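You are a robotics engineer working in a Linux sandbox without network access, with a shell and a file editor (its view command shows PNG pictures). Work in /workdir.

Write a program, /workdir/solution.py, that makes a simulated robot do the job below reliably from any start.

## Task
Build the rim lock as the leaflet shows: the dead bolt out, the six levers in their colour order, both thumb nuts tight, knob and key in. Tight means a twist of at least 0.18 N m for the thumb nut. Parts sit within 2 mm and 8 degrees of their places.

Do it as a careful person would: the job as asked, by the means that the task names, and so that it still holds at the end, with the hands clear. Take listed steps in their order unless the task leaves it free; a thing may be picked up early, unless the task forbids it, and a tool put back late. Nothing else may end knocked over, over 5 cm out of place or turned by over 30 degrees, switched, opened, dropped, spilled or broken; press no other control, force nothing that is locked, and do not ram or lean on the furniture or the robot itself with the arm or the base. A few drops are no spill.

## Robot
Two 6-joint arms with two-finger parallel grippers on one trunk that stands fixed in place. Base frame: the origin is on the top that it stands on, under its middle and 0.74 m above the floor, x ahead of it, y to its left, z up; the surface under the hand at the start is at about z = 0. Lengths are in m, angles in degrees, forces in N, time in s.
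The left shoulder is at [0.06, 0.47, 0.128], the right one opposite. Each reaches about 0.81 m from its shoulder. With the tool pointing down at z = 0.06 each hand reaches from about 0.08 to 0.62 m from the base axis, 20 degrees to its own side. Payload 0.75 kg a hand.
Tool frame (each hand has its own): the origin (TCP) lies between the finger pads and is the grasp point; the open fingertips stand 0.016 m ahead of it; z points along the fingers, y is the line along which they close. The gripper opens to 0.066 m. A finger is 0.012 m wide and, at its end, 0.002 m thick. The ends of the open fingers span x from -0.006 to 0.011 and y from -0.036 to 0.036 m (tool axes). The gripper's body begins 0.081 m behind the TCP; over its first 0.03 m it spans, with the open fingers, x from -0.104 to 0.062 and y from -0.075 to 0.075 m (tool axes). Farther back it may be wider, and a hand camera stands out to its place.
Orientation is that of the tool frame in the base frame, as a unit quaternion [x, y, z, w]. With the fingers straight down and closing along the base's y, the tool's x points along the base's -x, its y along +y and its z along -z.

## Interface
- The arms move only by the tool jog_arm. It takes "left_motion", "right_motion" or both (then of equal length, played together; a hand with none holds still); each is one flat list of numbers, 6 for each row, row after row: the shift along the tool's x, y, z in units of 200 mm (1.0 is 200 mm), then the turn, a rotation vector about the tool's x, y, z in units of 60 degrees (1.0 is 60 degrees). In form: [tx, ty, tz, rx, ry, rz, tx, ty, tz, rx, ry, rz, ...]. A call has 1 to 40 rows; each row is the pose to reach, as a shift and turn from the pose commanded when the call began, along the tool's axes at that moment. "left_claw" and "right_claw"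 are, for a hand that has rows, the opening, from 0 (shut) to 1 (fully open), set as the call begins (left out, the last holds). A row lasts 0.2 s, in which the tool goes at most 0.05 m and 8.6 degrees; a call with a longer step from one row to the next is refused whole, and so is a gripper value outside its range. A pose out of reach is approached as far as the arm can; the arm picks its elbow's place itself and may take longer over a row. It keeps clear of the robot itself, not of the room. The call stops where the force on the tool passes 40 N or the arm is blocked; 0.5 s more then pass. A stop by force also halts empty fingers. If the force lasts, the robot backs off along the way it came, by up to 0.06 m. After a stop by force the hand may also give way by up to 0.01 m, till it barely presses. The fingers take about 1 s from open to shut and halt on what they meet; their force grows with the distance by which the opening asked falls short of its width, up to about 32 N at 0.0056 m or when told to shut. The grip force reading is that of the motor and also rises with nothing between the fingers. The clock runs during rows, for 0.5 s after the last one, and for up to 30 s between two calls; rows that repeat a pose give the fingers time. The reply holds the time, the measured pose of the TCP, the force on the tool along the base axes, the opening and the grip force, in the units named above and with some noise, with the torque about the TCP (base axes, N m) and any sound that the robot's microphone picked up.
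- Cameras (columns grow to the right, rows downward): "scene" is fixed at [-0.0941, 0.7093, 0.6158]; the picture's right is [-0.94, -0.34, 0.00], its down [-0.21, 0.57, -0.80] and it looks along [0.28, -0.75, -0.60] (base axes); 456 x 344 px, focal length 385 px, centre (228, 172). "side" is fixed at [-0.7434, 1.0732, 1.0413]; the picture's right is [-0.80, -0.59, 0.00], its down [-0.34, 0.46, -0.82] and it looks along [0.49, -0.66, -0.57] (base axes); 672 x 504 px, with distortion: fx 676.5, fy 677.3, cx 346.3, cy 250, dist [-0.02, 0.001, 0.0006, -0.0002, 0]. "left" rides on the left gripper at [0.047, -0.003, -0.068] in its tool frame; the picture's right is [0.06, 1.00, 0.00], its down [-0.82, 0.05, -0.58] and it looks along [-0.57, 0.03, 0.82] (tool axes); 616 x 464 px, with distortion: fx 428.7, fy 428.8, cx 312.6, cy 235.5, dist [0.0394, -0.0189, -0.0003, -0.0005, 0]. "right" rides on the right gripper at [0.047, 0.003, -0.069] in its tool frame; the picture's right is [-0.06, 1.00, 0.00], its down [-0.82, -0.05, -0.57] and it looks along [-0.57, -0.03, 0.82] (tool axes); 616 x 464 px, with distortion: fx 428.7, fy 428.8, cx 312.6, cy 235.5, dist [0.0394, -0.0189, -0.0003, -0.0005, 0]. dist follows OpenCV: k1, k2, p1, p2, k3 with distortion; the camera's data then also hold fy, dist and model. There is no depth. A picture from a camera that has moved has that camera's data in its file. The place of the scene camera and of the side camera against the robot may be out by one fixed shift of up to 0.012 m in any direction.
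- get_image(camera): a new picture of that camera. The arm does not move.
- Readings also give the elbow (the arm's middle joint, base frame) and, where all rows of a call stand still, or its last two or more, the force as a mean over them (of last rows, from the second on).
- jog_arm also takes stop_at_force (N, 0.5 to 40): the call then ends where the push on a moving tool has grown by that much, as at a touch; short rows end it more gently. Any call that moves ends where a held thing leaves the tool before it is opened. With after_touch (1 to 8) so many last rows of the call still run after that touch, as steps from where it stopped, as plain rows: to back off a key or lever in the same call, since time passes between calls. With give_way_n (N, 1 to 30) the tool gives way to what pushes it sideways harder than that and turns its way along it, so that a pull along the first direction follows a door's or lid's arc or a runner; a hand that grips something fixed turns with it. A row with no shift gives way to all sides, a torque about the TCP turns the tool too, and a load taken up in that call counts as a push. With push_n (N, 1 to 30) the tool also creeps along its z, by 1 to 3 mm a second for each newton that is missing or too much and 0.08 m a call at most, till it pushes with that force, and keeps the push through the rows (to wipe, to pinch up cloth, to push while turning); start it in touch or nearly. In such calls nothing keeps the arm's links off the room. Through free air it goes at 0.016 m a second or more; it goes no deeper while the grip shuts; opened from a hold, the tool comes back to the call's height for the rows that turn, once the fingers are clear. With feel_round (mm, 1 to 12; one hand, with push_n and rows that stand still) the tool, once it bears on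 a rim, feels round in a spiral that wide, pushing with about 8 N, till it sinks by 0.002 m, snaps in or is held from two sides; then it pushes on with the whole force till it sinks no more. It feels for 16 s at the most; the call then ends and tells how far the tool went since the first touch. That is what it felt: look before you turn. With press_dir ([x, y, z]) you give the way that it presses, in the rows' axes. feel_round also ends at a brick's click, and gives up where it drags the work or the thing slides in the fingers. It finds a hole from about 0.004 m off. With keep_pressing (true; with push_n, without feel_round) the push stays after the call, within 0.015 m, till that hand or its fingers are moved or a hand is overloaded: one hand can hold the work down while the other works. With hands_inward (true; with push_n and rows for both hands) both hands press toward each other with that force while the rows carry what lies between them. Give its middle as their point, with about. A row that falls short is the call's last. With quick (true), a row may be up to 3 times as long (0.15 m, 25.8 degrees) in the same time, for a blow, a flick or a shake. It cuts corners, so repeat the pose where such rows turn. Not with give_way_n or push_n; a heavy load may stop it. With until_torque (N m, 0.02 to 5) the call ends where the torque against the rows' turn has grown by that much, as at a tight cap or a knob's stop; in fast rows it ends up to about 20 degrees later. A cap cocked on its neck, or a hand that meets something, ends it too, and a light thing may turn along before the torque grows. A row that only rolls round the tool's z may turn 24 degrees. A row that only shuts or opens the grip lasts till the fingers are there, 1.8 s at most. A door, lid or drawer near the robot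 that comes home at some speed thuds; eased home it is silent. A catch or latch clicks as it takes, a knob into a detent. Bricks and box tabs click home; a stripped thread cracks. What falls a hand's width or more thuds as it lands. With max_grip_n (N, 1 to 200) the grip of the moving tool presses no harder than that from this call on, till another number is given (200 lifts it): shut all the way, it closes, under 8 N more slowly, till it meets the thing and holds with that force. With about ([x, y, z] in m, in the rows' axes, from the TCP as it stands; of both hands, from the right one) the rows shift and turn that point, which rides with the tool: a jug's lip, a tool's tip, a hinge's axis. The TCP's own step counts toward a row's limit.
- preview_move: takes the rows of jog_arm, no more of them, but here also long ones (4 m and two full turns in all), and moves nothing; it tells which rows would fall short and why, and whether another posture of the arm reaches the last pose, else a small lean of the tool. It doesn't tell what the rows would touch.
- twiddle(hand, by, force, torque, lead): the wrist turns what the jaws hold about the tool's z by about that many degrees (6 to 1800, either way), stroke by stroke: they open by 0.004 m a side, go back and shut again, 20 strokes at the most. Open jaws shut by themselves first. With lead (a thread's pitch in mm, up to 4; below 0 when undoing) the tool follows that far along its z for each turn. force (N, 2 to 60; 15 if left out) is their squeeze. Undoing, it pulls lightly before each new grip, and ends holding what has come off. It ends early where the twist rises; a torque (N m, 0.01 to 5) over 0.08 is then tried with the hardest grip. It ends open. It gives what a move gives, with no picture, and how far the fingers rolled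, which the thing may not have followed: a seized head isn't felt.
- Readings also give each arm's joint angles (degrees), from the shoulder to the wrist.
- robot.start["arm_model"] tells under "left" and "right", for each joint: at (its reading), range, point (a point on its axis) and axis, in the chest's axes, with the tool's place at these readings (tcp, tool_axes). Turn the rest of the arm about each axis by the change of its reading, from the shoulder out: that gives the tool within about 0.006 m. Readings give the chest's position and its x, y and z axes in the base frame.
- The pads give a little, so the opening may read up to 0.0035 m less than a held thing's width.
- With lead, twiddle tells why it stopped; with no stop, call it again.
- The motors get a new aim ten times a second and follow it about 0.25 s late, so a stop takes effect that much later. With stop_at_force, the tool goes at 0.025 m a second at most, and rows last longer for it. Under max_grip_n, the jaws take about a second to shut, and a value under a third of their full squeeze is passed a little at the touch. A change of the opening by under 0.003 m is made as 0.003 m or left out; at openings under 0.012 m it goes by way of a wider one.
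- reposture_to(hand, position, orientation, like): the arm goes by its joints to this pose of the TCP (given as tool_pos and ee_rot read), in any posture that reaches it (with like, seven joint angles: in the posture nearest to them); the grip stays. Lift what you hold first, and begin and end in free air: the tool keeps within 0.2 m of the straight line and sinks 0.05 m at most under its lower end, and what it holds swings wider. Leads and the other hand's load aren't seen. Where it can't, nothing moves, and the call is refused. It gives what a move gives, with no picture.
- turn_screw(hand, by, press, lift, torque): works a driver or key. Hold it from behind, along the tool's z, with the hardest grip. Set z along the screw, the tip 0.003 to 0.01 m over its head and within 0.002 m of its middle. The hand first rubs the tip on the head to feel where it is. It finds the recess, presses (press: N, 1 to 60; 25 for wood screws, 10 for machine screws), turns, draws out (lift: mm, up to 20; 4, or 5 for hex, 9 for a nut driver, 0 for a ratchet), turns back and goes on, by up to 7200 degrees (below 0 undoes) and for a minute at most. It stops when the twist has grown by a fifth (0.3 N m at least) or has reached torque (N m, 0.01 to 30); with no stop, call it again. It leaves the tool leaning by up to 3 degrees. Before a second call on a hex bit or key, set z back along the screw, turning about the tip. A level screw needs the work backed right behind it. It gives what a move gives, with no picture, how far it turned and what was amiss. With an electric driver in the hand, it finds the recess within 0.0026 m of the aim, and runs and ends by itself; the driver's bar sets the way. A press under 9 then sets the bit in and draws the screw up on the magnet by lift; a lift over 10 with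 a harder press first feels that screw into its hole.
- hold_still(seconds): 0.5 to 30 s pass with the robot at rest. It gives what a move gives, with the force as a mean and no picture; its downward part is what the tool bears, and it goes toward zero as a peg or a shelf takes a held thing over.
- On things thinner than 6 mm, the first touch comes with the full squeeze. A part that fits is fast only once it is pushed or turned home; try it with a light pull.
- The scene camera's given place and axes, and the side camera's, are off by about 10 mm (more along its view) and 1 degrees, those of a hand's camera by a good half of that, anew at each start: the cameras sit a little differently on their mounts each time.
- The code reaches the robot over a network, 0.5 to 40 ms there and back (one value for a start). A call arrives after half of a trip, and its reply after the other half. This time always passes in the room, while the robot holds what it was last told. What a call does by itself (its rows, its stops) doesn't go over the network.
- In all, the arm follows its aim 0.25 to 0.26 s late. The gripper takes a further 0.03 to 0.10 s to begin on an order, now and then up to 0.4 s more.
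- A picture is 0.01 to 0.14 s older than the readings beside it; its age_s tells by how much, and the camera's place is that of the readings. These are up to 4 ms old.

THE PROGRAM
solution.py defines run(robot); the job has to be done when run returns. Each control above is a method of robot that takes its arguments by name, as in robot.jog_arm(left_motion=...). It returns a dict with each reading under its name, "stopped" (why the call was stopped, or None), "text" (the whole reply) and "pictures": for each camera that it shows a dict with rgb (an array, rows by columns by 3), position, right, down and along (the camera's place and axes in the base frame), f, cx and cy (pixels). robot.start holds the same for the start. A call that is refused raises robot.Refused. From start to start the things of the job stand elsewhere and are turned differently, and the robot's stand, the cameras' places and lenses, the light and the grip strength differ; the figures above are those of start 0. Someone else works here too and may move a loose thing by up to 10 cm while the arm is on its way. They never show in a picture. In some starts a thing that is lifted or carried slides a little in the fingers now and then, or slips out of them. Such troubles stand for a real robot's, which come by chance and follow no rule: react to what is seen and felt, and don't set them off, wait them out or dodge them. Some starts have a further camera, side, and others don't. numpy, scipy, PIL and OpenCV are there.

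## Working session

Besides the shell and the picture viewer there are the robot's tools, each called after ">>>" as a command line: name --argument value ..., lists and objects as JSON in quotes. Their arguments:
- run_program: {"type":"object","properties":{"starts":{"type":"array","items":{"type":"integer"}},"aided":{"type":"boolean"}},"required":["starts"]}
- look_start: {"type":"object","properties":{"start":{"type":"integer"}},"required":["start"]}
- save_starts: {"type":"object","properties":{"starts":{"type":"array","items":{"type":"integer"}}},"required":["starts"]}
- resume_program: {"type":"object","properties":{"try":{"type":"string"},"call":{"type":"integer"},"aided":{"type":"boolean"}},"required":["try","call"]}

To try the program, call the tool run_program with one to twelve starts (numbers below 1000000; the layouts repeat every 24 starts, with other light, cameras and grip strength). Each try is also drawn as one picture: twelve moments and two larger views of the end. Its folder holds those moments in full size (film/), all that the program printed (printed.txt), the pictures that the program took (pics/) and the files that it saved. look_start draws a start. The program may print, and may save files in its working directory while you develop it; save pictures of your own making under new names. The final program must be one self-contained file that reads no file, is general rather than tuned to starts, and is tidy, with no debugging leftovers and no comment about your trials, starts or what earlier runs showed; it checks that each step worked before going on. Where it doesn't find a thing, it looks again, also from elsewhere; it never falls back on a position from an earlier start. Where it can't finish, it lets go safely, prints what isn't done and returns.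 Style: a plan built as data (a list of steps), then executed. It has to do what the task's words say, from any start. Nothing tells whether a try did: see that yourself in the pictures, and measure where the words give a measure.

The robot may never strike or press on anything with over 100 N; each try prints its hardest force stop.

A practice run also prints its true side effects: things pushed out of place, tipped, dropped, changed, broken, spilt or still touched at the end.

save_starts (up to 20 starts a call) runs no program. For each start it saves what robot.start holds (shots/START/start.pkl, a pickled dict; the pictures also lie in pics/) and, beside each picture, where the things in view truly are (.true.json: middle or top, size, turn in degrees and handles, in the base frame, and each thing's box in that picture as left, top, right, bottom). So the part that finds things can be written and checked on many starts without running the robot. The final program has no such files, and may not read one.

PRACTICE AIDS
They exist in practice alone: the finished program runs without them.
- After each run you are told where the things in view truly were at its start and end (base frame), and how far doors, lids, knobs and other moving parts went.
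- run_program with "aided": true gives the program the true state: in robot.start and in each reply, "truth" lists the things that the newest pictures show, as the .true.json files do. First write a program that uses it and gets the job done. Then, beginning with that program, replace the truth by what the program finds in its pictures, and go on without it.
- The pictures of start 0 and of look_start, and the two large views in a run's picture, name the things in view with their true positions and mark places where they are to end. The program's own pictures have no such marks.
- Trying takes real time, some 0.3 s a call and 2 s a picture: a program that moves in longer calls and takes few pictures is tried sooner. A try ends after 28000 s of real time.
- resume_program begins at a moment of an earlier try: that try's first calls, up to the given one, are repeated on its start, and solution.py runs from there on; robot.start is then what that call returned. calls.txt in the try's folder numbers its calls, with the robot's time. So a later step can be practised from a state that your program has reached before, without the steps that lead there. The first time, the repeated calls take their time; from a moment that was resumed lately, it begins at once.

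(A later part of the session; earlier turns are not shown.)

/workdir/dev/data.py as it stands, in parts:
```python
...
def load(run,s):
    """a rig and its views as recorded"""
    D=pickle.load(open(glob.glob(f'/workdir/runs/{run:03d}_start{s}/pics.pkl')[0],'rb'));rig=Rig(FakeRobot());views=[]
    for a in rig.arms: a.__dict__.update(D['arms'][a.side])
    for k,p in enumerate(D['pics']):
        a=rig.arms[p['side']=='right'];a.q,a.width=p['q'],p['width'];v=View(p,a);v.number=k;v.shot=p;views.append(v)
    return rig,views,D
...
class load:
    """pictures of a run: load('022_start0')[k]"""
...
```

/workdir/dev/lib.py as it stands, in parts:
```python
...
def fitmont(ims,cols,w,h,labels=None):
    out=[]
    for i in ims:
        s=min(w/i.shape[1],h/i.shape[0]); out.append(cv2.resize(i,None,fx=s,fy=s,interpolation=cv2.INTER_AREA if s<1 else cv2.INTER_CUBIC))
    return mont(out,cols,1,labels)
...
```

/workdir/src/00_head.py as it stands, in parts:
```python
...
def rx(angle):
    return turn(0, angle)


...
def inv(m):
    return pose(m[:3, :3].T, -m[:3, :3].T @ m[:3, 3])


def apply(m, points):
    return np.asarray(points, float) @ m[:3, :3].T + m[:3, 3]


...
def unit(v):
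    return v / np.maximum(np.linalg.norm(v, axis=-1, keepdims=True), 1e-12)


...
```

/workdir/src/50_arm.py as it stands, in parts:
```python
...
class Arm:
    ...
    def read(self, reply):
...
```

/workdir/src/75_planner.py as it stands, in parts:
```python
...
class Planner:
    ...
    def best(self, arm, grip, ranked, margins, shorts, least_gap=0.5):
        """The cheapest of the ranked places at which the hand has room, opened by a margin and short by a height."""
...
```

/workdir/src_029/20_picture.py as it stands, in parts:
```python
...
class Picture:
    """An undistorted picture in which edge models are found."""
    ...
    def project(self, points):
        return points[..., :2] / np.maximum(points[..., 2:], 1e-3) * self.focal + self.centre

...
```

```bash
cd /workdir && cat src/60_rig.py src/80_fitter.py
```

```text
# ---------------------------------------------------------------- the robot in its room

LOW_CRUISE, CRUISE, HIGH_CRUISE = 55, 78, 170  # heights of travel: of a load, over all parts, and before the survey
PARK = {"left": at(200, 340, 230) @ DOWN, "right": at(200, -340, 230) @ DOWN}


class Thing:
    def __init__(self, name, shape, place=None):
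        self.name, self.shape, self.place = name, shape, place
        self.seat = None  # its place in the case's axes, once it belongs to the lock


class Room(Shape):
    """What a hand must keep clear of.  The robot itself keeps it off the pole too, and goes by its readings in that."""

    def __init__(self, arm):
        super().__init__()
        self.arm, self.pole = arm, pole_bulk(arm.caution, arm.caution - CAUTION)

    def gap(self, load, hand):
        q = self.arm.joints_for(hand) if hand[0, 3] < 160 and abs(hand[1, 3]) < 200 else None
        return min(super().gap(load, hand), np.inf if q is None else self.pole.gap(load, tool_pose(self.arm.side, q)))


class Rig:
    """Both arms with their cameras, what stands round them, and the ways between."""

    def __init__(self, robot):
        self.robot = robot
        self.arms = [Arm(self, side) for side in SHOULDER]
        self.things = [Thing("stand", stand_bulk(), np.eye(4))]
        self.cruise = HIGH_CRUISE
        for arm in self.arms:
            arm.read(robot.start)

    def call(self, name, **arguments):
        try:
            reply = getattr(self.robot, name)(**arguments)
        except self.robot.Refused as refusal:
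            raise Snag(f"{name} was refused: {refusal}")
        for arm in self.arms:
            arm.read(reply)
        return reply

    def picture(self, arm):
        return View(self.robot.get_image(camera=arm.side)["pictures"][arm.side], arm)

    def find_camera(self, arm, view):
        """Learns from the fingers in a picture where the camera sits in the hand."""
        shape = fingers_shape(view.width)
        if arm.camera_cov is None:
            arm.camera = inv(tool_pose(arm.side, view.q)) @ view.given
            starts = [place for depth in range(-30, 31, 4)
                      for _, place in view.slide(shape, at(0, 0, depth) @ inv(arm.camera), 120, keep=2)]
            fits = [view.fit(shape, start, spread(3, 3, 3, .5, .5, .5), reach=8) for start in starts]
            fit, cov = max(fits, key=lambda fit: fit.score), spread(5, 5, 5, .5, .5, .5)
        else:
            cov = arm.camera_cov + spread(.1, .1, .1, .02, .02, .02)
            fit = view.fit(shape, inv(arm.camera), cov, reach=3)
        if fit.score > 0.57:
            arm.camera, arm.camera_cov = inv(fit.place), np.linalg.inv(np.linalg.inv(cov) + fit.info)

    def standing(self, *without):
        """The things whose places are known and that no hand holds."""
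        without += tuple(arm.held for arm in self.arms)
        return [thing for thing in self.things if thing.place is not None and thing not in without]

    def room(self, arm, *without):
        """All that this arm must keep clear of, as one shape; the other hand counts as parked."""
        shape = Room(arm)
        for thing in self.standing(*without):
            shape.add(thing.shape, thing.place, edges=False)
        return shape.add(hand_bulk(FULL_OPENING), PARK[self.other(arm).side], edges=False)

    def other(self, arm):
        return self.arms[arm is self.arms[0]]

    def route(self, arm, start, goal, room, load):
        """Postures that lead up, across and down from one pose of the hand to another; None if there is no way."""
        def lowest(hand):
            return apply(hand, load.hull)[:, 2].min()

        step = to_step(inv(start) @ goal)
        near = np.linalg.norm((goal - start)[:2, 3]) < 40 and np.linalg.norm(step[3:]) < 25
        floor = min(lowest(start), lowest(goal))
        cruise = LOW_CRUISE if arm.held else self.cruise
        for level in (floor if near else max(floor, cruise)) + np.array([0, 15, 35, 65, 100, 150]):
            over = [raised(end, max(0, level - lowest(end))) for end in (start, goal)]
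            up, down = line(start, over[0]), [over[1]] + line(over[1], goal)
            postures = [arm.joints_for(hand) for hand in up + down]
            if min(map(arm.room_at, postures)) < min(1, arm.room_at(arm.q) - 3):
                continue
            a, b = postures[len(up) - 1:len(up) + 1]
            count = int(np.abs((b - a) * [2, 2, 2, 1, 1, 0.6]).max() / 5) + 2
            across = [arm.fix @ arm.chain(q)[-1] for q in np.linspace(a, b, count)]
            if (all(room.gap(load, hand) > 7 and lowest(hand) > level - 12 for hand in across)
                    and all(room.gap(load, hand) > min(0, room.gap(load, start)) - 1 for hand in up[:-1] + down[1:-1])):
                return postures
        return None

    def way_out(self, arm, hand, room, load):
        """Postures that shift the hand out of a tight spot step by step, and then park it; None if there are none."""
        least, park, seen, queue = min(3, room.gap(load, hand)), PARK[arm.side], set(), [(0, [(0, 0, 0)])]
        while queue and len(seen) < 700:
            shifts = heapq.heappop(queue)[1]
            rest = self.route(arm, at(*shifts[-1]) @ hand, park, room, load)
            if rest:
                return [arm.joints_for(at(*shift) @ hand) for shift in shifts] + rest
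            for shift in set(itertools.product(*[(s - 12, s, s + 12) for s in shifts[-1]])) - seen:
                seen.add(shift)
                there = at(*shift) @ hand
                if arm.room_at(arm.joints_for(there)) > 1 and (gap := room.gap(load, there)) > least:
                    heapq.heappush(queue, (0.3 * apart(there, park)[0] - min(gap, 40), shifts + [shift]))
        return None

    def way(self, arm, goal, opening=None):
        """A free route from where the hand is, if need be by open ground and round corners; None if there is none."""
        room, load = self.room(arm), arm.bulk(opening)
        path = self.route(arm, arm.hand, goal, room, load)
        for stop in PARK[arm.side], at(220, SHOULDER[arm.side][1] / 3, 220) @ DOWN:
            first = not path and self.route(arm, arm.hand, stop, room, load)
            second = first and self.route(arm, stop, goal, room, load)
            path = first + second if second else path
        back = not path and self.way_out(arm, goal, room, load)
        out = back and self.way_out(arm, arm.hand, room, load)
        return out + back[::-1] if out else path

    def travel(self, arm, goal, opening=None):
        if goal is not PARK[arm.side]:
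            self.park(self.other(arm))
        arm.fix = np.eye(4)
        path = self.way(arm, goal, opening)
        if path is None:
            raise Snag("there is no free way for the " + arm.side + " hand")
        arm.follow(path, opening=opening)
        arm.check_arrival()

    def park(self, arm):
        if np.linalg.norm((arm.hand - PARK[arm.side])[:3, 3]) > 40:
            self.travel(arm, PARK[arm.side])

    def look(self, point, distance, arms=None, azimuths=range(0, 360, 30), pitches=(-10, 15, -30), unlike=()):
        """Takes a picture of a point from a free pose, if it can from a direction unlike those of earlier views."""
        point, options = np.array(point, float), []
        for arm in arms or self.arms:
            room, load = self.room(arm), hand_bulk(FULL_OPENING)
            for azimuth, pitch, extra in itertools.product(azimuths, pitches, (0, 30, 70, 120)):
                hand = rz(azimuth) @ ry(pitch) @ rx(180)
                ray = (hand @ arm.camera)[:3, :3] @ unit(np.array([0, -0.17, 1]))
                eye = point - ray * (distance + extra)
                hand = at(*(eye - (hand @ arm.camera)[:3, 3])) @ hand
                q = arm.joints_for(hand)
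                if arm.room_at(q) > 6 and q[2] > 25:
                    alike = max([ray @ unit(point - view.camera[:3, 3]) for view in unlike], default=0)
                    cost = np.abs(q - arm.q).max() / 200 + extra / 60 + 8 * max(0, alike - 0.6) + abs(q[2] - 100) / 100
                    cost += 5 * (pitch < -25)
                    options.append((cost, arm, hand, eye, room, load))
        for _, arm, hand, eye, room, load in sorted(options, key=lambda option: option[0]):
            hidden = room.hides(eye, point[None] + 0.2 * distance * unit(eye - point))[0]
            if not hidden and room.gap(load, hand) > 12 and self.way(arm, hand, FULL_OPENING):
                try:
                    self.travel(arm, hand, None if arm.held else FULL_OPENING)
                except Snag:
                    return None
                return self.picture(arm)
        return None




# ---------------------------------------------------------------- handling parts

ARM_DOUBT = spread(0.8, 0.8, 0.8, 0.25, 0.25, 0.25)  # of a calibrated camera's place
CASE_PLAY = spread(0.8, 0.8, 0, 0, 0, 0.4)
PADS = at(PAD_MIDDLE, 0, FINGER_TIP - 3)
SLIDES = spread(1, 0.3, 0.8, 1, 3, 1), spread(4, 0.5, 4, 4, 14, 4)  # of a part between the pads: usual, and after a slip
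CLAMPED = spread(0.3, 0.3, 0.3, 1, 0.4, 1)  # the same for a part that is held by its faces
# What is tried where a part does not sink: lifting it so far, coming down shifted or tilted so, stirring or feeling so far.
Coax = collections.namedtuple("Coax", "lift offset stir feel", defaults=(0, np.eye(4), 0, 0))
FEELING = Coax(), Coax(), Coax(feel=3), Coax(2.5), Coax(2.5, feel=4), Coax(2.5, at(1.5, 0, 0)), Coax(2.5, at(-1.5, 0, 0), feel=4)
PECKING = (Coax(), Coax(), Coax(2.5), Coax(stir=1.5), Coax(2.5), Coax(2.5, at(0.8, 0, 0)), Coax(2.5, at(-0.8, 0, 0)),
           Coax(2.5, stir=2.2), Coax(2.5, at(1.5, 0, 0)), Coax(2.5, at(-1.5, 0, 0)), Coax(2.5, stir=2.8))
ROCKING = (Coax(), Coax(), Coax(stir=1.5), *[Coax(0, at(0, 0, 10) @ rz(way) @ rx(tilt) @ rz(-way) @ at(0, 0, -10), 1.5)
                                             for tilt in (2.5, 4.5) for way in (0, 180, 90, 270)])


def note(*words):
    pass


class Handler:
    """Takes parts up and puts them down, looking before and after."""

    def __init__(self, rig, bench):
        self.rig, self.bench, self.snagged = rig, bench, False

    def in_sight(self, view, *without):
        """What may hide a thing in this view, the part in the hand included."""
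        arm, blockers = view.arm, view.blockers(self.rig.standing(*without))
        if arm.held and arm.held not in without:
            blockers.append((arm.held.shape, inv(arm.camera) @ arm.in_hand, 1.5))
        return blockers

    def landmark(self):
        """What shows of the case, with its cover once that is on, and the things that this stands for."""
        case, cover = self.bench.case, self.bench.named("cover")[0]
        if cover.seat is not None:
            return Shape().add(case.shape).add(cover.shape), (case, cover)
        return case.shape, (case,)

    def set_by_case(self, view):
        """Sets the hand's place right by the case in a view; what is off in the level is partly put down to the case."""
        arm, case, (shape, things) = view.arm, self.bench.case, self.landmark()
        place, _, fit = view.observe(shape, case.place, ARM_DOUBT + CASE_PLAY, self.in_sight(view, *things))
        note("case", fit.score, fit.count, to_step(inv(case.place) @ place))
        if fit.score < 0.3 or fit.count < 40:
            return False
        seen = to_step(inv(case.place) @ inv(view.fix) @ place)
        shift = level(case.place @ from_step(seen * (0.6, 0.6, 0, 0, 0, 0.5)) @ inv(case.place), 0)
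        for thing in self.bench.lock():
            thing.place = shift @ thing.place
        arm.fix = view.fix = case.place @ inv(place) @ view.fix
        return True

    def look_at_part(self, view, part, doubt):
        """Refines the place of a part that lies somewhere; tells whether it showed there."""
        place, cov, fit = view.observe(part.shape, part.place, part.cov + doubt, self.in_sight(view, part))
        note(part.name, fit.score, fit.count, to_step(inv(part.place) @ place))
        if fit.score > part.kind.plain:
            part.place, part.cov = place, cov
        return fit.score > part.kind.plain

    def see_held(self, view, slide, moved=np.eye(4)):
        """Observes the part in the hand, as moved about the pads and with a doubt of how it slid."""
        arm, axes = view.arm, carry(inv(view.arm.in_hand) @ PADS)
        guess = arm.hand @ PADS @ moved @ inv(PADS) @ arm.in_hand
        return view.observe(arm.held.shape, guess, arm.held.cov + axes @ slide @ axes.T, view.blockers([]))

    def believe_held(self, arm, place, cov, fit):
        note("in hand", fit.score, fit.count, to_step(inv(PADS) @ inv(arm.hand) @ place @ inv(arm.in_hand) @ PADS))
        if fit.score > 0.7 * arm.held.kind.plain:
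            arm.in_hand, arm.held.cov = inv(arm.hand) @ place, cov

    def look_in_hand(self, view):
        """Finds how the part sits between the fingers."""
        def better(one, other, lead):
            return one if one[2].score > other[2].score + lead and one[2].evidence > other[2].evidence else other

        part = view.arm.held
        if part.grip.edgewise:
            return
        best = better(self.see_held(view, SLIDES[1]), self.see_held(view, SLIDES[0]), 0.06)
        if best[2].score < part.kind.plain + 0.1:
            for angle, depth in itertools.product((-40, -20, 0, 20, 40), (0, 5)):
                best = better(self.see_held(view, SLIDES[1], at(0, 0, depth) @ ry(angle)), best, 0.1)
        if part.kind.blind:
            doubt, blockers = best[1] + spread(.3, .3, .3, .5, .5, 6), view.blockers([])
            best = max((view.observe(part.shape, best[0] @ spin, doubt, blockers) for spin in (np.eye(4), *part.kind.blind)),
                       key=lambda option: option[2].score)
        self.believe_held(view.arm, *best)

    def check_hold(self, arm):
        if arm.lost_hold:
            raise Snag(f"the {arm.held.name} slipped")

    def grasp(self, part, move):
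        """Looks at a part from just above it and shuts the fingers on it."""
        arm, grip, short = move.arm, move.grip, move.take.short
        turned = inv(part.place) @ move.take.place
        part.tried.append((arm, move.take.place @ grip.place))
        arm.take_aim()
        self.rig.travel(arm, move.take.place @ grip.place @ at(0, 0, -HOVER), move.take.opening)
        if not self.look_at_part(self.rig.picture(arm), part, ARM_DOUBT):
            raise Snag(f"the {part.name} is not where it was")
        tips = at(PAD_MIDDLE, 0, FINGER_TIP)
        goal = raised(part.place, short) @ turned @ grip.place @ tips
        arm.glide(goal @ at(0, 0, -14) @ inv(tips))
        arm.settle(goal @ at(0, 0, -14), tips, (2, 1.3, 4, 2, 2, 2), goes=3)
        arm.glide(goal @ at(0, 0, -2.5) @ inv(tips))
        if short:
            # a thin part is taken with the fingertips resting on what it lies on
            arm.settle(raised(goal, 1), tips, (1.3, 1.3, 1.5, 1.5, 2, 1.5), goes=4)
            for _ in range(2):
                arm.nudge(raised(goal, -short - 0.5), tips, (1, 1, 1, 1.5, 2, 1.5), free=False)
        else:
            arm.settle(goal, tips, (1.3, 1.5, 0.7, 1.5, 2, 1.5))
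        note("before grip", arm.miss(goal, tips), short, arm.force)
        if np.linalg.norm(arm.miss(goal, tips)[:3]) > 4:
            raise Snag(f"the fingers did not get to the {part.name}")
        arm.work_fingers(0, relax=not short)
        note("after grip", arm.miss(goal, tips), arm.width)
        if not -4.5 < arm.width - grip.width < 2 or arm.width < 1.5:
            raise Snag(f"the fingers did not close on the {part.name} as they should")
        arm.held, arm.in_hand, arm.hold_width = part, inv(arm.hand) @ part.place @ turned, arm.width
        off = (inv(grip.place) @ inv(arm.in_hand))[1, 3]
        arm.in_hand, part.cov, part.grip = at(0, off, 0) @ arm.in_hand, spread(.3, .3, .3, .5, .5, .5), grip
        part.tried.pop()
        arm.doubt_sag(0.2)

    def take(self, part, move):
        self.grasp(part, move)
        move.arm.lift(30, pace=0.2)
        self.check_hold(move.arm)
        if move.grip.edgewise:
            self.believe_held(move.arm, *self.see_held(self.rig.picture(move.arm), CLAMPED))

    def lower(self, arm, goal, tip, start, end, play, enough, coaxing=PECKING):
        """Feels a frame on the hand down onto a goal, from one height to another.

        Returns that frame as it had to be shifted or tilted on the way, or None if it did not get near enough.
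        """
        height = lowest = -arm.miss(goal, tip)[2]
        stalls, allowed, as_hand = 0, (*play[:2], 0.5, 1, 1, play[2]), rz(heading(inv(tip)))
        while height > end + (enough if stalls else 0.7) and stalls < len(coaxing):
            coax, wary = coaxing[stalls], height > start - 4 or stalls
            led, target = tip @ as_hand @ coax.offset @ inv(as_hand), max(end - 0.5 - stalls, height - (3 if wary else 6))
            touch = max(target, min(height - 0.3, start)) if wary else target
            if coax.lift:
                arm.nudge(raised(goal, height + coax.lift), led, allowed, free=False)
            arm.nudge(raised(goal, touch), led, allowed, touch - target, free=False)
            stuck = -arm.miss(goal, tip)[2] > lowest - 1.5
            if stuck and coax.stir:
                arm.stir(tip, coax.stir * np.array([1, 1, min(play[2], 2.5)]))
            if stuck and coax.feel:
                arm.feel(coax.feel)
            self.check_hold(arm)
            wanted, height = height - target, -arm.miss(goal, tip)[2]
            note("  lower", stalls, arm.miss(goal, tip), arm.force)
            stalls, tip = (0, led) if lowest - height > min(wanted, 3) / 2 else (stalls + 1, tip)
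            lowest = min(lowest, height)
        return tip if height < end + enough else None

    def let_go(self, arm, opening, place):
        arm.work_fingers(opening)
        arm.held.place, arm.held = place, None
        arm.doubt_sag(0.2)

    def back_off(self, arm):
        arm.glide(arm.hand @ at(0, 0, -HOVER - 5))

    def held_grip(self, arm):
        return Grip(inv(arm.in_hand), round(arm.hold_width + 1), topple=arm.held.grip.topple)

    def set_down(self, arm):
        """Puts the part in the hand on a free spot of the table, as upright as it can."""
        part = arm.held
        self.look_in_hand(self.rig.picture(arm))
        grip = self.held_grip(arm)
        leave = Planner(self.rig, self.bench, part).put_aside(arm, grip)
        if leave is None or not self.rig.way(arm, raised(leave.place, 20) @ grip.place):
            return self.leave_here(arm)
        note("set down", to_step(leave.place), lean(leave.place), leave.short, 180 - lean(leave.place @ grip.place))
        self.rig.travel(arm, raised(leave.place, 20) @ grip.place)
        self.check_hold(arm)
        goal = at(*leave.place[:3, 3])
        tip = arm.in_hand @ inv(leave.place) @ goal
        arm.glide(raised(goal, leave.short + 6) @ inv(tip))
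        self.lower(arm, goal, tip, 6, leave.short - 1.5, (3, 3, 5), 4)
        self.let_go(arm, leave.opening + 4, leave.place)
        self.back_off(arm)

    def leave_here(self, arm):
        """Lowers the part in the hand to whatever is under it, and lets it go."""
        start, room, load = arm.hand, self.rig.room(arm), arm.bulk()
        depth = next(depth for depth in itertools.count(0, 2) if room.gap(load, raised(start, -depth - 2)) < 0)
        arm.glide(raised(start, -depth))
        self.let_go(arm, arm.width + 7, arm.hand @ arm.in_hand)
        arm.glide(start)

    def recover(self, arm):
        """Gets a hand clear after a snag, with nothing in it."""
        arm.take_aim()
        if arm.held and arm.lost_hold:
            part, place = arm.held, arm.hand @ arm.in_hand
            point = apply(place, part.kind.middle)
            floor = CASE_STOREYS[1] if covers(self.bench.case, point) else self.bench.support(point)
            part.place, arm.held = raised(place, min(0, floor + 6 - point[2])), None
        if not arm.held and arm.width > 1 and arm.gripping:
            arm.work_fingers(arm.width + 7)
        if arm.hand[2, 3] < 100 and self.rig.things[0].shape.gap(arm.bulk(), raised(arm.hand, 35)) > 3:
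            arm.lift(35)
        if arm.held:
            self.set_down(arm)
```

```bash
cd /workdir && cat src/70_bench.py
```

```text
# ---------------------------------------------------------------- the bench

SURVEY = [((170, 20), 90, -12, 310), ((170, 0), 0, 5, 290), ((170, 0), 190, 0, 300), ((340, 130), 150, -10, 320),
          ((370, 380), 120, -20, 330), ((260, 330), 160, -20, 330), ((220, 230), 80, -15, 320),
          ((40, 150), 30, -20, 330), ((70, 290), -20, -22, 330)]  # left hand: aim, azimuth, pitch, distance
CASE_VIEWS = [(90, 10, 220), (150, 0, 230), (130, -25, 200), (60, -20, 190), (30, -10, 230), (-30, 0, 250)]
TABLE_GRID = [(x, y * (-1) ** k, 0) for k, x in enumerate((10, 150, 290, 420)) for y in range(-450, 451, 150)]
HOMES = {"dead bolt": at(-35.1, -56, 8), "latch": at(-34.2, 0, 8), "key": at(-5.2, 62, 0),
         "packing washer": at(61.8, 62, 8), "latch spring": at(71, -56, 4.5)}
AT_HOME = spread(1.5, 1.5, 0.5, 0.4, 0.4, 2)
CASE_STOREYS = 12, 24, 37  # heights at which a stray part may lie in or on the case
Match = collections.namedtuple("Match", "kind place cov merit evidence")


def level(place, height):
    return at(*place[:2, 3], height) @ rz(heading(place))


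def covers(thing, point):
    """Whether a point is over a level thing."""
    return np.all(np.abs(apply(inv(thing.place), point)[:2]) < thing.shape.hull[:, :2].max(axis=0))


class Bench:
    """Finds out where things are, and keeps the arms calibrated against those that are fixed."""

    def __init__(self, rig, names):
        self.rig, self.sightings, self.grey, self.duds = rig, [], {}, []
        table = kinds()
        self.parts = [Part(name, table[name]) for name in names]
        self.case, self.easel = Thing("case", jig_shape().add(case_shape())), Thing("leaflet", leaflet_shape())
        self.jig, self.case.seat = Thing("jig", jig_shape()), np.eye(4)
        self.boards = [Thing("parts board", parts_board_shape()), Thing("lever board", board_shape(218.7, 178.9)),
                       Thing("cover block", board_shape(150, 110)), Thing("peg strip", strip_shape())]
        self.holders = [Thing("holders", shape) for shape in holder_shapes()]
        rig.things += [self.case, self.jig, self.easel, *self.boards, *self.parts, *self.holders]

    def named(self, name):
        return [thing for thing in (self.case, *self.parts) if thing.name.endswith(name)]

    def lock(self):
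        """The case and what has been fitted to it."""
        return [thing for thing in self.rig.things if thing.seat is not None]

    def survey(self):
        rig = self.rig
        for arm in rig.arms:
            rig.find_camera(arm, View(rig.robot.start["pictures"][arm.side], arm))
            arm.take_aim()
        views = self.find_fixtures()
        rig.cruise = CRUISE + 25
        for arm in rig.arms[::-1]:
            side = np.sign(SHOULDER[arm.side][1])
            for azimuth, pitch, distance in CASE_VIEWS:
                view = rig.look(self.case.place[:3, 3] - [0, 0, 12], distance, [arm], [azimuth * side], [pitch])
                if view:
                    self.sight(view, self.case, self.case.shape, spread(3, 3, 3, 1, 1, 1))
                    views.append(view)
        self.jig.place, self.case.shape = self.case.place, case_shape()
        for holder, board in zip(self.holders, self.boards):
            holder.place = board.place
        self.house(views)
        self.search([part for part in self.parts if part.place is None], views)
        rig.cruise = CRUISE

    def sweep_room(self, shift=(0, 0)):
        views = []
        for arm in self.rig.arms:
            side = np.sign(SHOULDER[arm.side][1])
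            views += [self.rig.look((x + shift[0], y * side + shift[1], 0), distance, [arm], [azimuth * side], [pitch])
                      for (x, y), azimuth, pitch, distance in SURVEY]
        return [view for view in views if view]

    def find_fixtures(self):
        """Looks round, from other places if need be, for the case and the boards; returns the views."""
        for shift in ((0, 0), (35, -40), (-25, 40)):
            views = self.sweep_room(shift)
            for view in views:
                self.rig.find_camera(view.arm, view)
            try:
                self.find_case(views)
                self.find_boards(views)
                return views
            except Snag as snag:
                print(f"survey: {snag}")
                self.sightings, self.grey = [], {}
                for thing in (self.case, *self.boards):
                    thing.place = None
                for arm in self.rig.arms:
                    arm.offsets = np.zeros(15)
        raise Lost("the case and the boards were not found")

    def take_in(self, view, thing, fit, weight=1.0):
        in_hand = view.arm.camera @ fit.place
        self.sightings.append((view.arm, view.q, thing, in_hand, weight * with_slack(fit.info, in_hand)))
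        calibrate(self.rig.arms, list({sighting[2]: 0 for sighting in self.sightings}), self.sightings)

    def sight(self, view, thing, shape, cov, weight=1.0):
        blockers = view.blockers(self.rig.standing(thing, *self.parts))
        if view.shows(shape, thing.place, blockers) > 0.3:
            fit = view.locate(shape, thing.place, cov, blockers)
            if fit.score > 0.45:
                self.take_in(view, thing, fit, weight)

    def find_case(self, views):
        shape = self.case.shape
        for view in views:
            if view.arm in self.grey:
                self.sight(view, self.case, shape, spread(8, 8, 8, 3, 3, 3))
                continue
            middle = view.ground(view.centre - [0, 70], CASE_HEIGHT)
            fit = view.hunt(shape, [at(*middle) @ spin for spin in spins(6)], 100, 2.5, spread(10, 10, 10, 4, 4, 4),
                            self.rig.standing(self.case))
            if fit.score > 0.45 and view.share(shape, fit) > 0.5:
                self.grey[view.arm] = view.tint(apply(view.camera @ fit.place @ at(0, 0, FLOOR),
                                                      np.c_[rectangle(-40, 40, -25, 25), np.zeros(4)]))
                if self.case.place is None:
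                    self.case.place = level(view.camera @ fit.place, CASE_HEIGHT)
                self.take_in(view, self.case, fit)
        if len(self.grey) < 2:
            raise Snag("the case was not seen by both hands")

    def find_board(self, chart, views, board, homes):
        """Finds a board by its outline, and tells which way round it lies by the parts that it carries."""
        load, places = Shape(), []
        for part, home in homes:
            load.add(part.shape, home)
        laden = Shape().add(board.shape).add(load)
        for _, place in chart.sweep(board.shape, [at(*chart.centre) @ spin for spin in spins(3)], 400, keep=1):
            if len(places) < 4 and all(np.linalg.norm((place - other)[:2, 3]) > 15 for other in places):
                places += [place, place @ rz(180)]

        def merit(place):
            near = [(view, view.blockers(self.rig.standing(*self.parts))) for view in views]
            fits = [view.fit(laden, inv(view.camera) @ place, spread(3, 3, 2, .5, .5, 2), blockers, 9)
                    for view, blockers in near if view.shows(board.shape, place, blockers) > 0.3]
            return sum(fit.score * fit.count for fit in fits) / (1 + sum(fit.count for fit in fits))
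        place = max(places, key=merit)
        if merit(place) < 0.3:
            raise Snag(f"the {board.name} was not found")
        board.place = place
        for view in views:
            # a board's edges are blunt, and say less than the parts on it
            self.sight(view, board, board.shape, spread(3, 3, 1, .3, .3, 1.5), weight=0.01)
            if homes:
                self.sight(view, board, load, spread(3, 3, 2, .5, .5, 1.5), weight=0.5)

    def find_boards(self, views):
        """The boards, and the leaflet, which faces the case."""
        chart = Chart(views, (180, 0, BOARD_HEIGHT), 520, 3, self.rig.standing(), bold=3)
        for board, homes in self.homes(self.named("lever")):
            self.find_board(chart, views, board, homes)
        behind = level(self.case.place @ at(0, 250, 0), 0)
        chart = Chart(views, behind[:3, 3], 400, 3, self.rig.standing(), bold=3)
        self.easel.place = chart.sweep(leaflet_shape(10), [behind @ rz(a) for a in np.arange(-30, 30, 1.5)], 160)[0][1]

    def homes(self, levers):
        return zip(self.boards, [[(self.named(name)[0], home) for name, home in HOMES.items()],
                                 list(zip(levers, LEVER_HOMES)), [(self.named("cover")[0], at(0, 0, 10))], []])

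    def house(self, views):
        """Puts down the parts that have a home as lying there; each is looked at again before it is taken."""
        for board, homes in self.homes(self.by_colour(views, self.named("lever"))):
            for part, home in homes:
                part.place, part.cov, part.sure = board.place @ home, AT_HOME, True

    def tint(self, views, kind, place):
        """The colour of a part's patch against that of the case, in each view that shows it."""
        patch = apply(place, kind.patch)
        return [view.tint(patch) - self.grey[view.arm] for view in views
                if view.clear(apply(inv(view.camera), patch), view.blockers([])).mean() > 0.7]

    def by_colour(self, views, levers):
        """The levers in the order of their homes."""
        tints = np.array([np.mean(self.tint(views, levers[0].kind, self.boards[1].place @ home) or [np.zeros(3)], axis=0)
                          for home in LEVER_HOMES])
        return min(itertools.permutations(levers),
                   key=lambda order: np.sum((tints - [lever.kind.tint for lever in order]) ** 2))

    def likeness(self, views, kind, place):
        """How well the colour at a place fits a kind, from 0 to 1."""
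        misses = [(tint - kind.tint) / (0.15, 0.3, 0.9) for tint in self.tint(views, kind, place)]
        return max([1 / (1 + 0.1 * (miss @ miss) ** 2) for miss in misses], default=0.5)

    def support(self, point):
        """The height of the table or the board under a point."""
        return BOARD_HEIGHT * any(covers(board, point) for board in self.boards)

    def bed(self, part):
        """Lets a part that seems to float or to be sunk a little rest on what is under it, level if it nearly is."""
        place, middle = part.place, at(*part.kind.middle)
        hull = apply(place, part.shape.hull)
        floor = self.support(hull.mean(axis=0))
        floor = min(0, floor, 1.7 * floor, key=lambda height: abs(hull[:, 2].min() - height))
        if abs(hull[:, 2].min() - floor) < 3.5:
            if min(lean(place), 180 - lean(place)) < min(7, 250 / part.kind.size):
                place = at(*(place @ middle)[:3, 3]) @ rz(heading(place)) @ rx(180 * (lean(place) > 90)) @ inv(middle)
                part.cov = carry(middle) @ spread(1, 1, 0.5, 0.3, 0.3, 2) @ carry(middle).T
            place = raised(place, floor - apply(place, part.shape.hull)[:, 2].min())
        if part.kind.round:
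            spin = rz(np.degrees(np.arctan2(place[2, 1], place[2, 0])))
            place, part.cov = place @ spin, carry(inv(spin)) @ part.cov @ carry(inv(spin)).T
        part.place = place

    def guesses(self, view, pixel, kind, rest, known):
        """The best fits of a kind that lies in a given way at a spot in a view, for each height that it may lie at."""
        turns = [turned @ at(*-kind.middle) for turned in rest.turns(kind.size)]
        heights = [-apply(turned, kind.shape.hull)[:, 2].min() for turned in turns]
        floors = [1.2 * self.support(view.ground(pixel, heights[0] + BOARD_HEIGHT))]
        floors += [z for z in CASE_STOREYS if covers(self.jig, view.ground(pixel, heights[0] + z))]
        for floor in floors:
            places = [at(*view.ground(pixel, floor + height)) @ turned for turned, height in zip(turns, heights)]
            distance = np.linalg.norm(apply(places[0], kind.middle) - view.camera[:3, 3])
            yield view.hunt(kind.shape, places, 6 + 0.45 * kind.size, max(1.3 * distance / view.focal[0], kind.size / 70),
                            spread(3, 3, 3, 6, 6, 6), known, tries=2)

    def afloat(self, kind, place, known):
        """How far a part at this place would be from resting on anything, or inside the robot's stand."""
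        hull = apply(place, kind.shape.hull)
        low = hull[hull[:, 2].argmin()]
        gaps = [abs(low[2] - height) for height in (0, self.support(low), self.support(hull.mean(axis=0)))]
        if low[2] > self.support(low) + 3:
            gaps += [max(0, thing.shape.gap(kind.shape, inv(thing.place) @ place)) for thing in known]
        return max(min(gaps), -known[0].shape.gap(kind.shape, place) - 2)

    def confirm(self, views, kind, place, rest, known):
        """Refines a guess in all views that show it."""
        axes = carry(at(*kind.middle)) @ carry(pose(inv(place), (0, 0, 0)))
        cov = axes @ spread(5, 5, 5, *[10 if rest.leaning else 3] * 2, 10) @ axes.T
        sights = [(view, view.blockers(known)) for view in views]
        sights = [(view, blockers) for view, blockers in sights if view.shows(kind.shape, place, blockers) > 0.5]
        for _ in range(2):
            rows, cov = [(0.2, 0.3, 0)], cov + spread(1, 1, 1, 1, 1, 3)
            for view, blockers in sights:
                *belief, fit = view.observe(kind.shape, place, cov + spread(.4, .4, .4, .2, .2, .2), blockers)
                rows.append(((330 / np.linalg.norm(fit.place[:3, 3])) ** 3, fit.score, fit.evidence))
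                if fit.score > 0.35:
                    place, cov = belief
        weights, scores, evidence = np.array(rows).T
        likely = self.likeness(views, kind, place) / (1 + (self.afloat(kind, place, known) / (12 if rest.leaning else 8)) ** 2)
        merit = likely * (weights @ scores) / weights.sum()
        return Match(kind, place, cov, merit, likely * (weights @ evidence) * (0.8 if rest.leaning else 1))

    def identify(self, views, view, pixel, kind, known):
        """The best match for a kind at a spot in one of the views, or None; it leans only if nothing else fits well."""
        found = []
        for leans in (False, True):
            for rest in (rest for rest in kind.rests if rest.leaning == leans):
                for fit in self.guesses(view, pixel, kind, rest, known):
                    likeness = self.likeness([view], kind, view.camera @ fit.place)
                    found.append((fit.evidence * likeness, fit.score * likeness, view.camera @ fit.place, rest))
            if not 0.15 < max(merit for _, merit, _, _ in found) < 0.75:
                break
        found = sorted([guess for guess in found if guess[1] > 0.2], key=lambda guess: -guess[0])
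        views = sorted(views, key=lambda other: other is not view)
        matches = [self.confirm(views, kind, place, rest, known)
                   for evidence, _, place, rest in found[:6] if evidence > 0.6 * found[0][0]]
        return max(matches, key=lambda match: match.evidence, default=None)

    def search(self, parts, views, hint=None):
        """Finds these parts among the spots that nothing known explains; those that are not found lose their places."""
        known = self.rig.standing(*parts)
        matches = [self.confirm(views, part.kind, part.place, Rest(), known) for part in parts if part.place is not None]
        supports = self.boards + self.holders + ([] if hint is None else [self.jig] + self.lock())
        spots = [(*spot, view) for view in views for spot in view.spots(known, supports)]
        if hint is not None:
            spots = [(strength / (60 + np.linalg.norm(view.ground(pixel, hint[2]) - hint)), pixel, view)
                     for strength, pixel, view in spots]
            spots += [(np.inf, view.project(apply(inv(view.camera), hint)), view) for view in views]
        for _, pixel, view in sorted(spots, key=lambda spot: -spot[0])[:30 if hint is None else 12]:
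            sure = [part for part, match in self.assign(parts, matches).items() if match.merit > part.kind.plain + 0.1]
            if view.clear(apply(inv(view.camera), view.ground(pixel[None])), view.blockers(sure, 8)[1:])[0]:
                kinds_left = {part.kind: 0 for part in parts if part not in sure}
                matches += filter(None, [self.identify(views, view, pixel, kind, known + sure) for kind in kinds_left])
        return self.assign(parts, matches)

    def assign(self, parts, matches):
        """Gives the parts the best matches that overlap neither each other nor a part of the same kind."""
        placed = {}
        for part in parts:
            part.place = None
        for match in sorted(matches, key=lambda match: -match.merit):
            wanted = [part for part in parts if part.kind is match.kind and part.place is None]
            rivals = [part for part in self.parts if part in placed or part.kind is match.kind and part.place is not None]
            free = all(part.shape.gap(match.kind.shape, inv(part.place) @ match.place) > -3 for part in rivals)
            point = apply(match.place, match.kind.middle)
            dud = any(kind is match.kind and np.linalg.norm(point - spot) < 12 for kind, spot in self.duds)
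            if match.merit > 0.3 and wanted and free and not dud and np.all(np.abs(point[:2] - (150, 0)) < (400, 540)):
                wanted[0].place, wanted[0].cov, placed[wanted[0]] = match.place, match.cov, match
        return placed

    def inspect(self, part):
        """Looks at a part from close by and from two sides; tells whether it is there."""
        point, views = apply(part.place, part.kind.middle), []
        for _ in range(3):
            views += filter(None, [self.rig.look(point, 130 + part.kind.size, unlike=views)])
            match = len(views) > 1 and self.search([part], views, point).get(part)
            note("inspect", part.name, len(views), match and match.merit, match and to_step(part.place))
            if match and match.merit > part.kind.plain:
                self.bed(part)
                return True
            if match:
                point = apply(part.place, part.kind.middle)
        part.place = None
        return False

    def ever_wider(self, hints):
        """Views of the likely points, then of the room, then of all the table; each lot with its point."""
        for hint in hints:
            views = []
            for _ in range(3):
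                views += filter(None, [self.rig.look(hint, 250, unlike=views)])
            yield views, hint
        yield self.sweep_room((20, 20)), None
        yield list(filter(None, [self.rig.look(point, 250) for point in TABLE_GRID])), None

    def find(self, part):
        """Finds a part where it was last seen, else round about there, else on the case, else anywhere."""
        hints, self.duds = [] if part.place is None else [apply(part.place, part.kind.middle)], []
        if hints and self.inspect(part):
            return
        for views, hint in self.ever_wider(hints + [self.case.place[:3, 3] - (0, 0, 10)]):
            for _ in range(3):
                self.search([other for other in self.parts if other.place is None], views, hint)
                if part.place is None:
                    break
                point = apply(part.place, part.kind.middle)
                if self.inspect(part):
                    return
                self.duds.append((part.kind, point))
        raise Lost(f"the {part.name} was not found")
```

```bash
cd /workdir && grep -n -A8 "def leaflet_shape" src/40_models.py; ls dev tmp | tr '\n' ' '; grep -il leaf dev/* tmp/*.py; for r in runs/0*; do [ -f $r/pics.pkl ] && [ -f $r/state1.pkl ] && echo -n "$(basename $r) "; done
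```

```text
193:def leaflet_shape(height=297):
194-    """The leaflet on its easel, with the origin in the middle of its lower edge."""
195-    face = rx(60)
196-    corners = apply(face, [(-210, height, 0), (-210, 0, 0), (210, 0, 0), (210, height, 0)])
197-    s = Shape().mark(corners, face[:3, 2])
198-    s.corners.append(np.vstack([corners, [(-210, 200, 0), (210, 200, 0)]]))
199-    return s
200-
201-
dev: base0.py bias.py cal0.py data.py ed.py explore.py ins.py kin.py lib.py nut.py pv.py rec.py rig0.py sm.py tx.py x_calib.py x_ctl.py x_ctl2.py x_ctl3.py x_fric.py x_key.py x_nut.py x_parts.py x_prev.py x_prev2.py x_prev3.py x_run.py x_survey.py  tmp: X0.pkl a.png a.txt b.png b.txt ba0.py bench12.pkl bench13.pkl bench16.pkl bench17.pkl bench19.pkl bench20.pkl bench22.pkl bench23.pkl bench6.pkl bound.pkl bound2.pkl bound3.pkl c1.py c2.py c2a.txt c2b.txt c3.npy c3.py c4.py c5.py c6.py c7.py c8.py c9.py case0.pkl case1.pkl cov.py cov2.py dome.py dome2.py dome3.py dome4.py e.py e1.py e2.py e22.py e3.py e4.py e5.py e6.py e7.py e8.py f1.py f2.py f3.py fing.pkl k1.py k2.py k3.py k5.py kin5.pkl l.py loose.pkl m0.png m1.png m1.py m10.py m11.py m12.py m2.py m3.py m4.py m5.py m6.py m7.py m8.py m9.py mc mc.py mc2.py mc_a.txt mc_b.txt mcd.py mk_case.py mont.py o1.txt o2.txt p1.py p2.py p3.py pl.py pl2.py pole.py pole2.py pole3.py q.py r.py r1.py reg.py reg1.txt s1.py s2.py s3.py t1.py t10.py t11.py t2.py t3.py t4.py t5.py t6.py t7.py t8.py t9.py v11.py 015_start0 022_start0 022_start1 022_start13 022_start16 022_start4 022_start6 023_start16 023_start4 027_start26 027_start29 027_start31 027_start33 027_start41 027_start46 030_start48 030_start58 030_start59 030_start62 030_start63 030_start66 
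```

```bash
cd /workdir && cat > tmp/t12.py <<'E'
exec(open('/workdir/dev/data.py').read())
ims=[];lab=[]
for run in sys.argv[1:]:
    D=load(run);S=pickle.load(open(f'runs/{run}/state1.pkl','rb'))
    P=[dict(p['places']) for p in D if p.get('places')][-1];E=P['leaflet']@rx(60)
    X,Y=np.meshgrid(np.arange(-210,210,.7),np.arange(297,0,-.7));pts=apply(E,np.c_[X.ravel(),Y.ravel(),0*X.ravel()])
    out=np.zeros(X.shape+(3,),'u1');best=np.zeros(X.shape)
    for p in D[:32]:
        pic=Picture(p);c=apply(inv(p['cam']),pts);uv=pic.project(c)
        ok=(c[:,2]>30)&(uv[:,0]>0)&(uv[:,0]<615)&(uv[:,1]>0)&(uv[:,1]<230)&(np.abs(c[:,:2]/c[:,2:]).max(1)<.8)
        d=p['cam'][:3,3]-pts;q=(ok*(unit(d)@E[:3,2])/np.linalg.norm(d,axis=1)).reshape(X.shape)
        im=cv2.remap(p['rgb'],uv[:,0].reshape(X.shape).astype('f'),uv[:,1].reshape(X.shape).astype('f'),cv2.INTER_LINEAR)
        m=q>best;out[m]=im[m];best[m]=q[m]
    ims.append(np.ascontiguousarray(out[...,::-1]));lab.append(run)
cv2.imwrite('/workdir/tmp/a.png',fitmont(ims,3,600,424,lab))
E
python3 tmp/t12.py 027_start26 027_start29 027_start31 027_start33 027_start41 027_start46 030_start58 030_start59 030_start62 && echo ok; ls runs/004_start* -d; ls -d runs/00*
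```

```text
runs/004_start0
runs/003_start0
runs/004_start0
runs/005_start0
runs/006_start0
runs/007_start0
runs/007_start1
runs/008_start0
runs/009_start0Traceback (most recent call last):
  File "/workdir/tmp/t12.py", line 8, in <module>
    for p in D[:32]:
             ~^^^^^
  File "<string>", line 109, in __getitem__
TypeError: list indices must be integers or slices, not str
```

```bash
cd /workdir && sed -i 's/for p in D\[:32\]:/for p in (D[k] for k in range(32)):/' tmp/t12.py && python3 tmp/t12.py 027_start26 027_start29 027_start31 027_start33 027_start41 027_start46 030_start58 030_start59 030_start62 && echo ok
```

```text
ok
```

View /workdir/tmp/a.png

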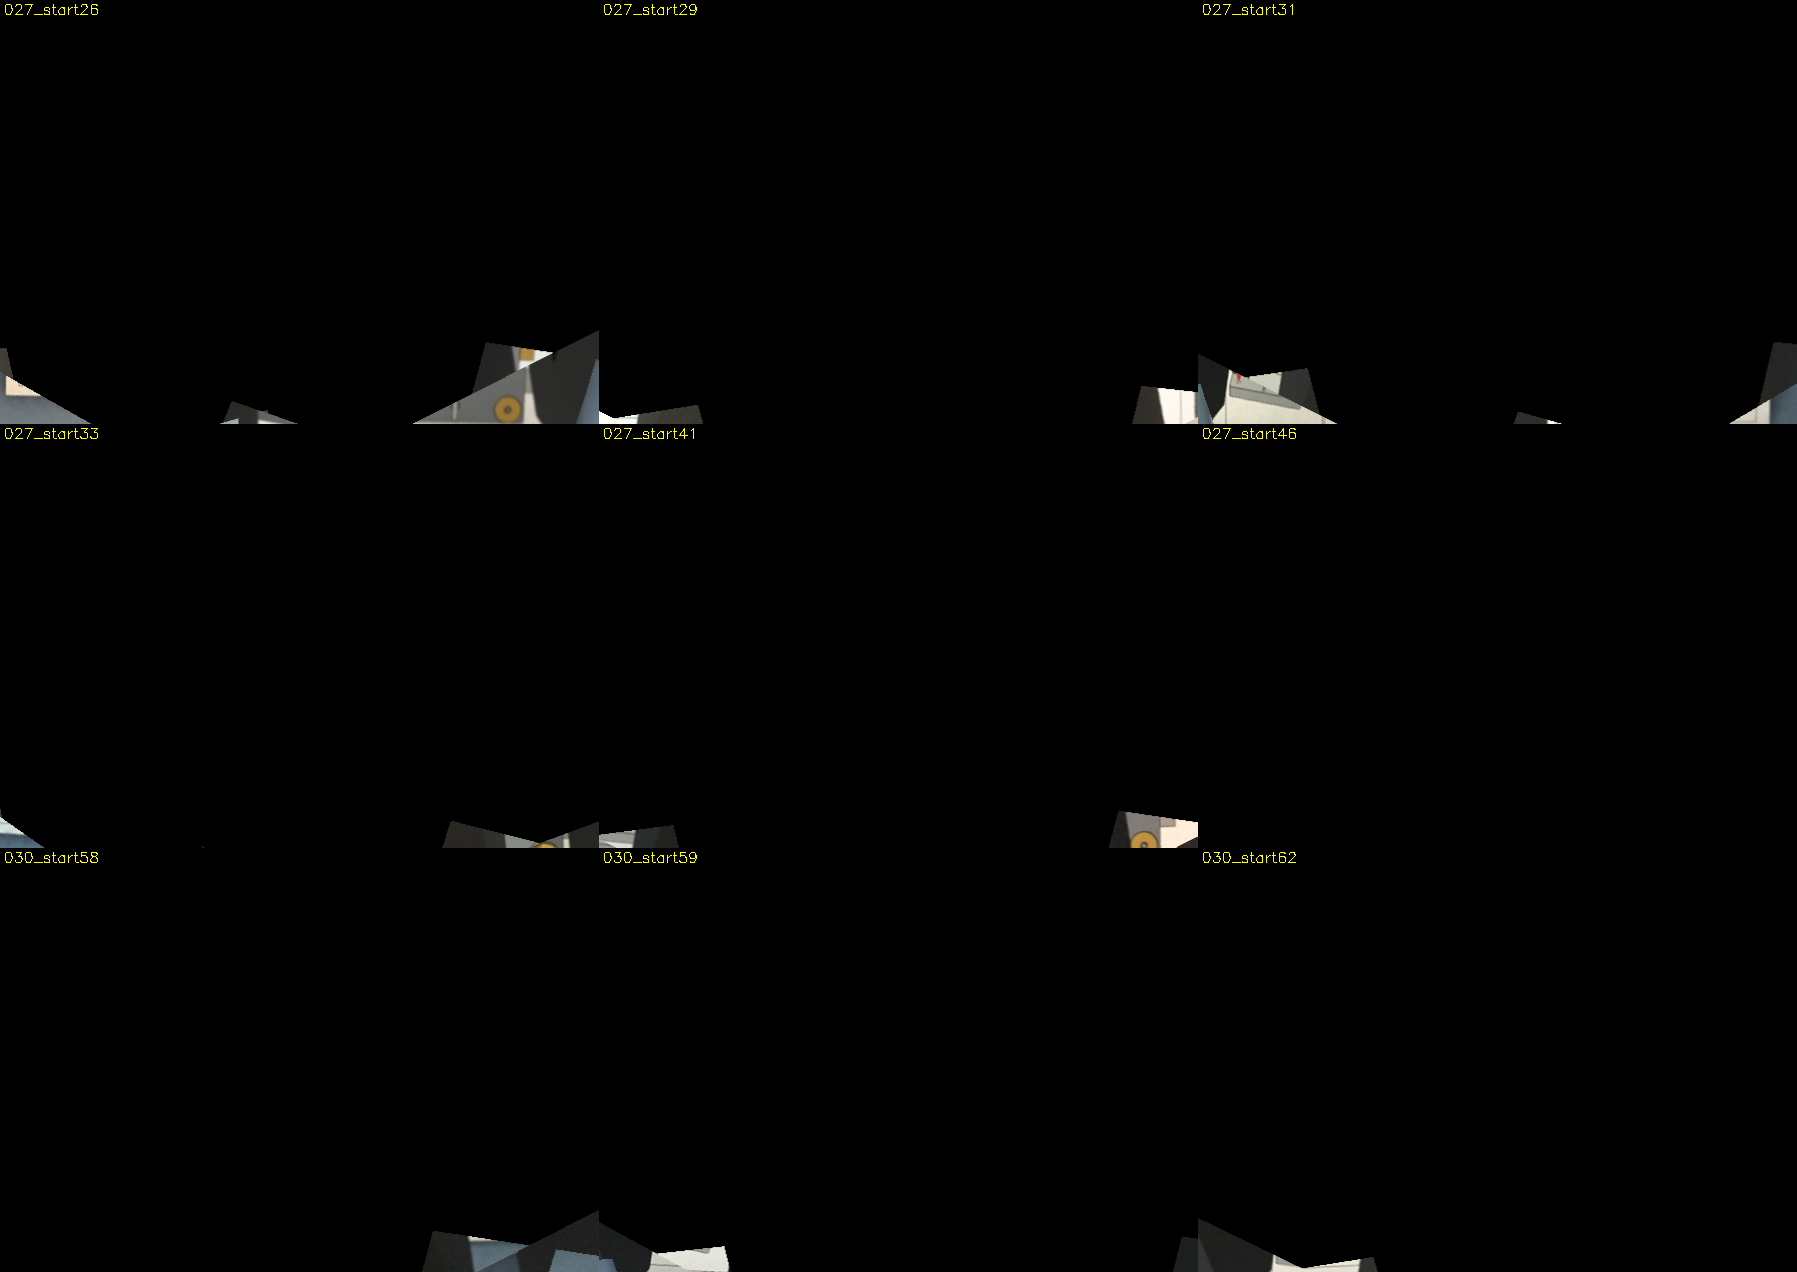

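```bash
cd /workdir && cat > tmp/t13.py <<'E'
exec(open('/workdir/dev/data.py').read())
import glob,os,json
fs=sorted(glob.glob('runs/004_start0/pics/*.png'));print(len(fs))
ims=[cv2.imread(f) for f in fs[:24]]
cv2.imwrite('tmp/a.png',fitmont(ims,6,300,226,[os.path.basename(f) for f in fs[:24]]))
print([ (s%24) for s in range(1000,1079) if os.path.exists(f'shots/{s}/pics/000_side.png')])
d=json.load(open('shots/1008/pics/000_scene.true.json'));print([t['name'] for t in d['things']])
E
python3 tmp/t13.py
```

```text
0Traceback (most recent call last):
  File "/workdir/tmp/t13.py", line 5, in <module>
    cv2.imwrite('tmp/a.png',fitmont(ims,6,300,226,[os.path.basename(f) for f in fs[:24]]))
                            ~~~~~~~^^^^^^^^^^^^^^^^^^^^^^^^^^^^^^^^^^^^^^^^^^^^^^^^^^^^^^
  File "<string>", line 27, in fitmont
  File "/workdir/tmp/mont.py", line 4, in mont
    h=max(i.shape[0] for i in ims);w=max(i.shape[1] for i in ims)
ValueError: max() iterable argument is empty
```

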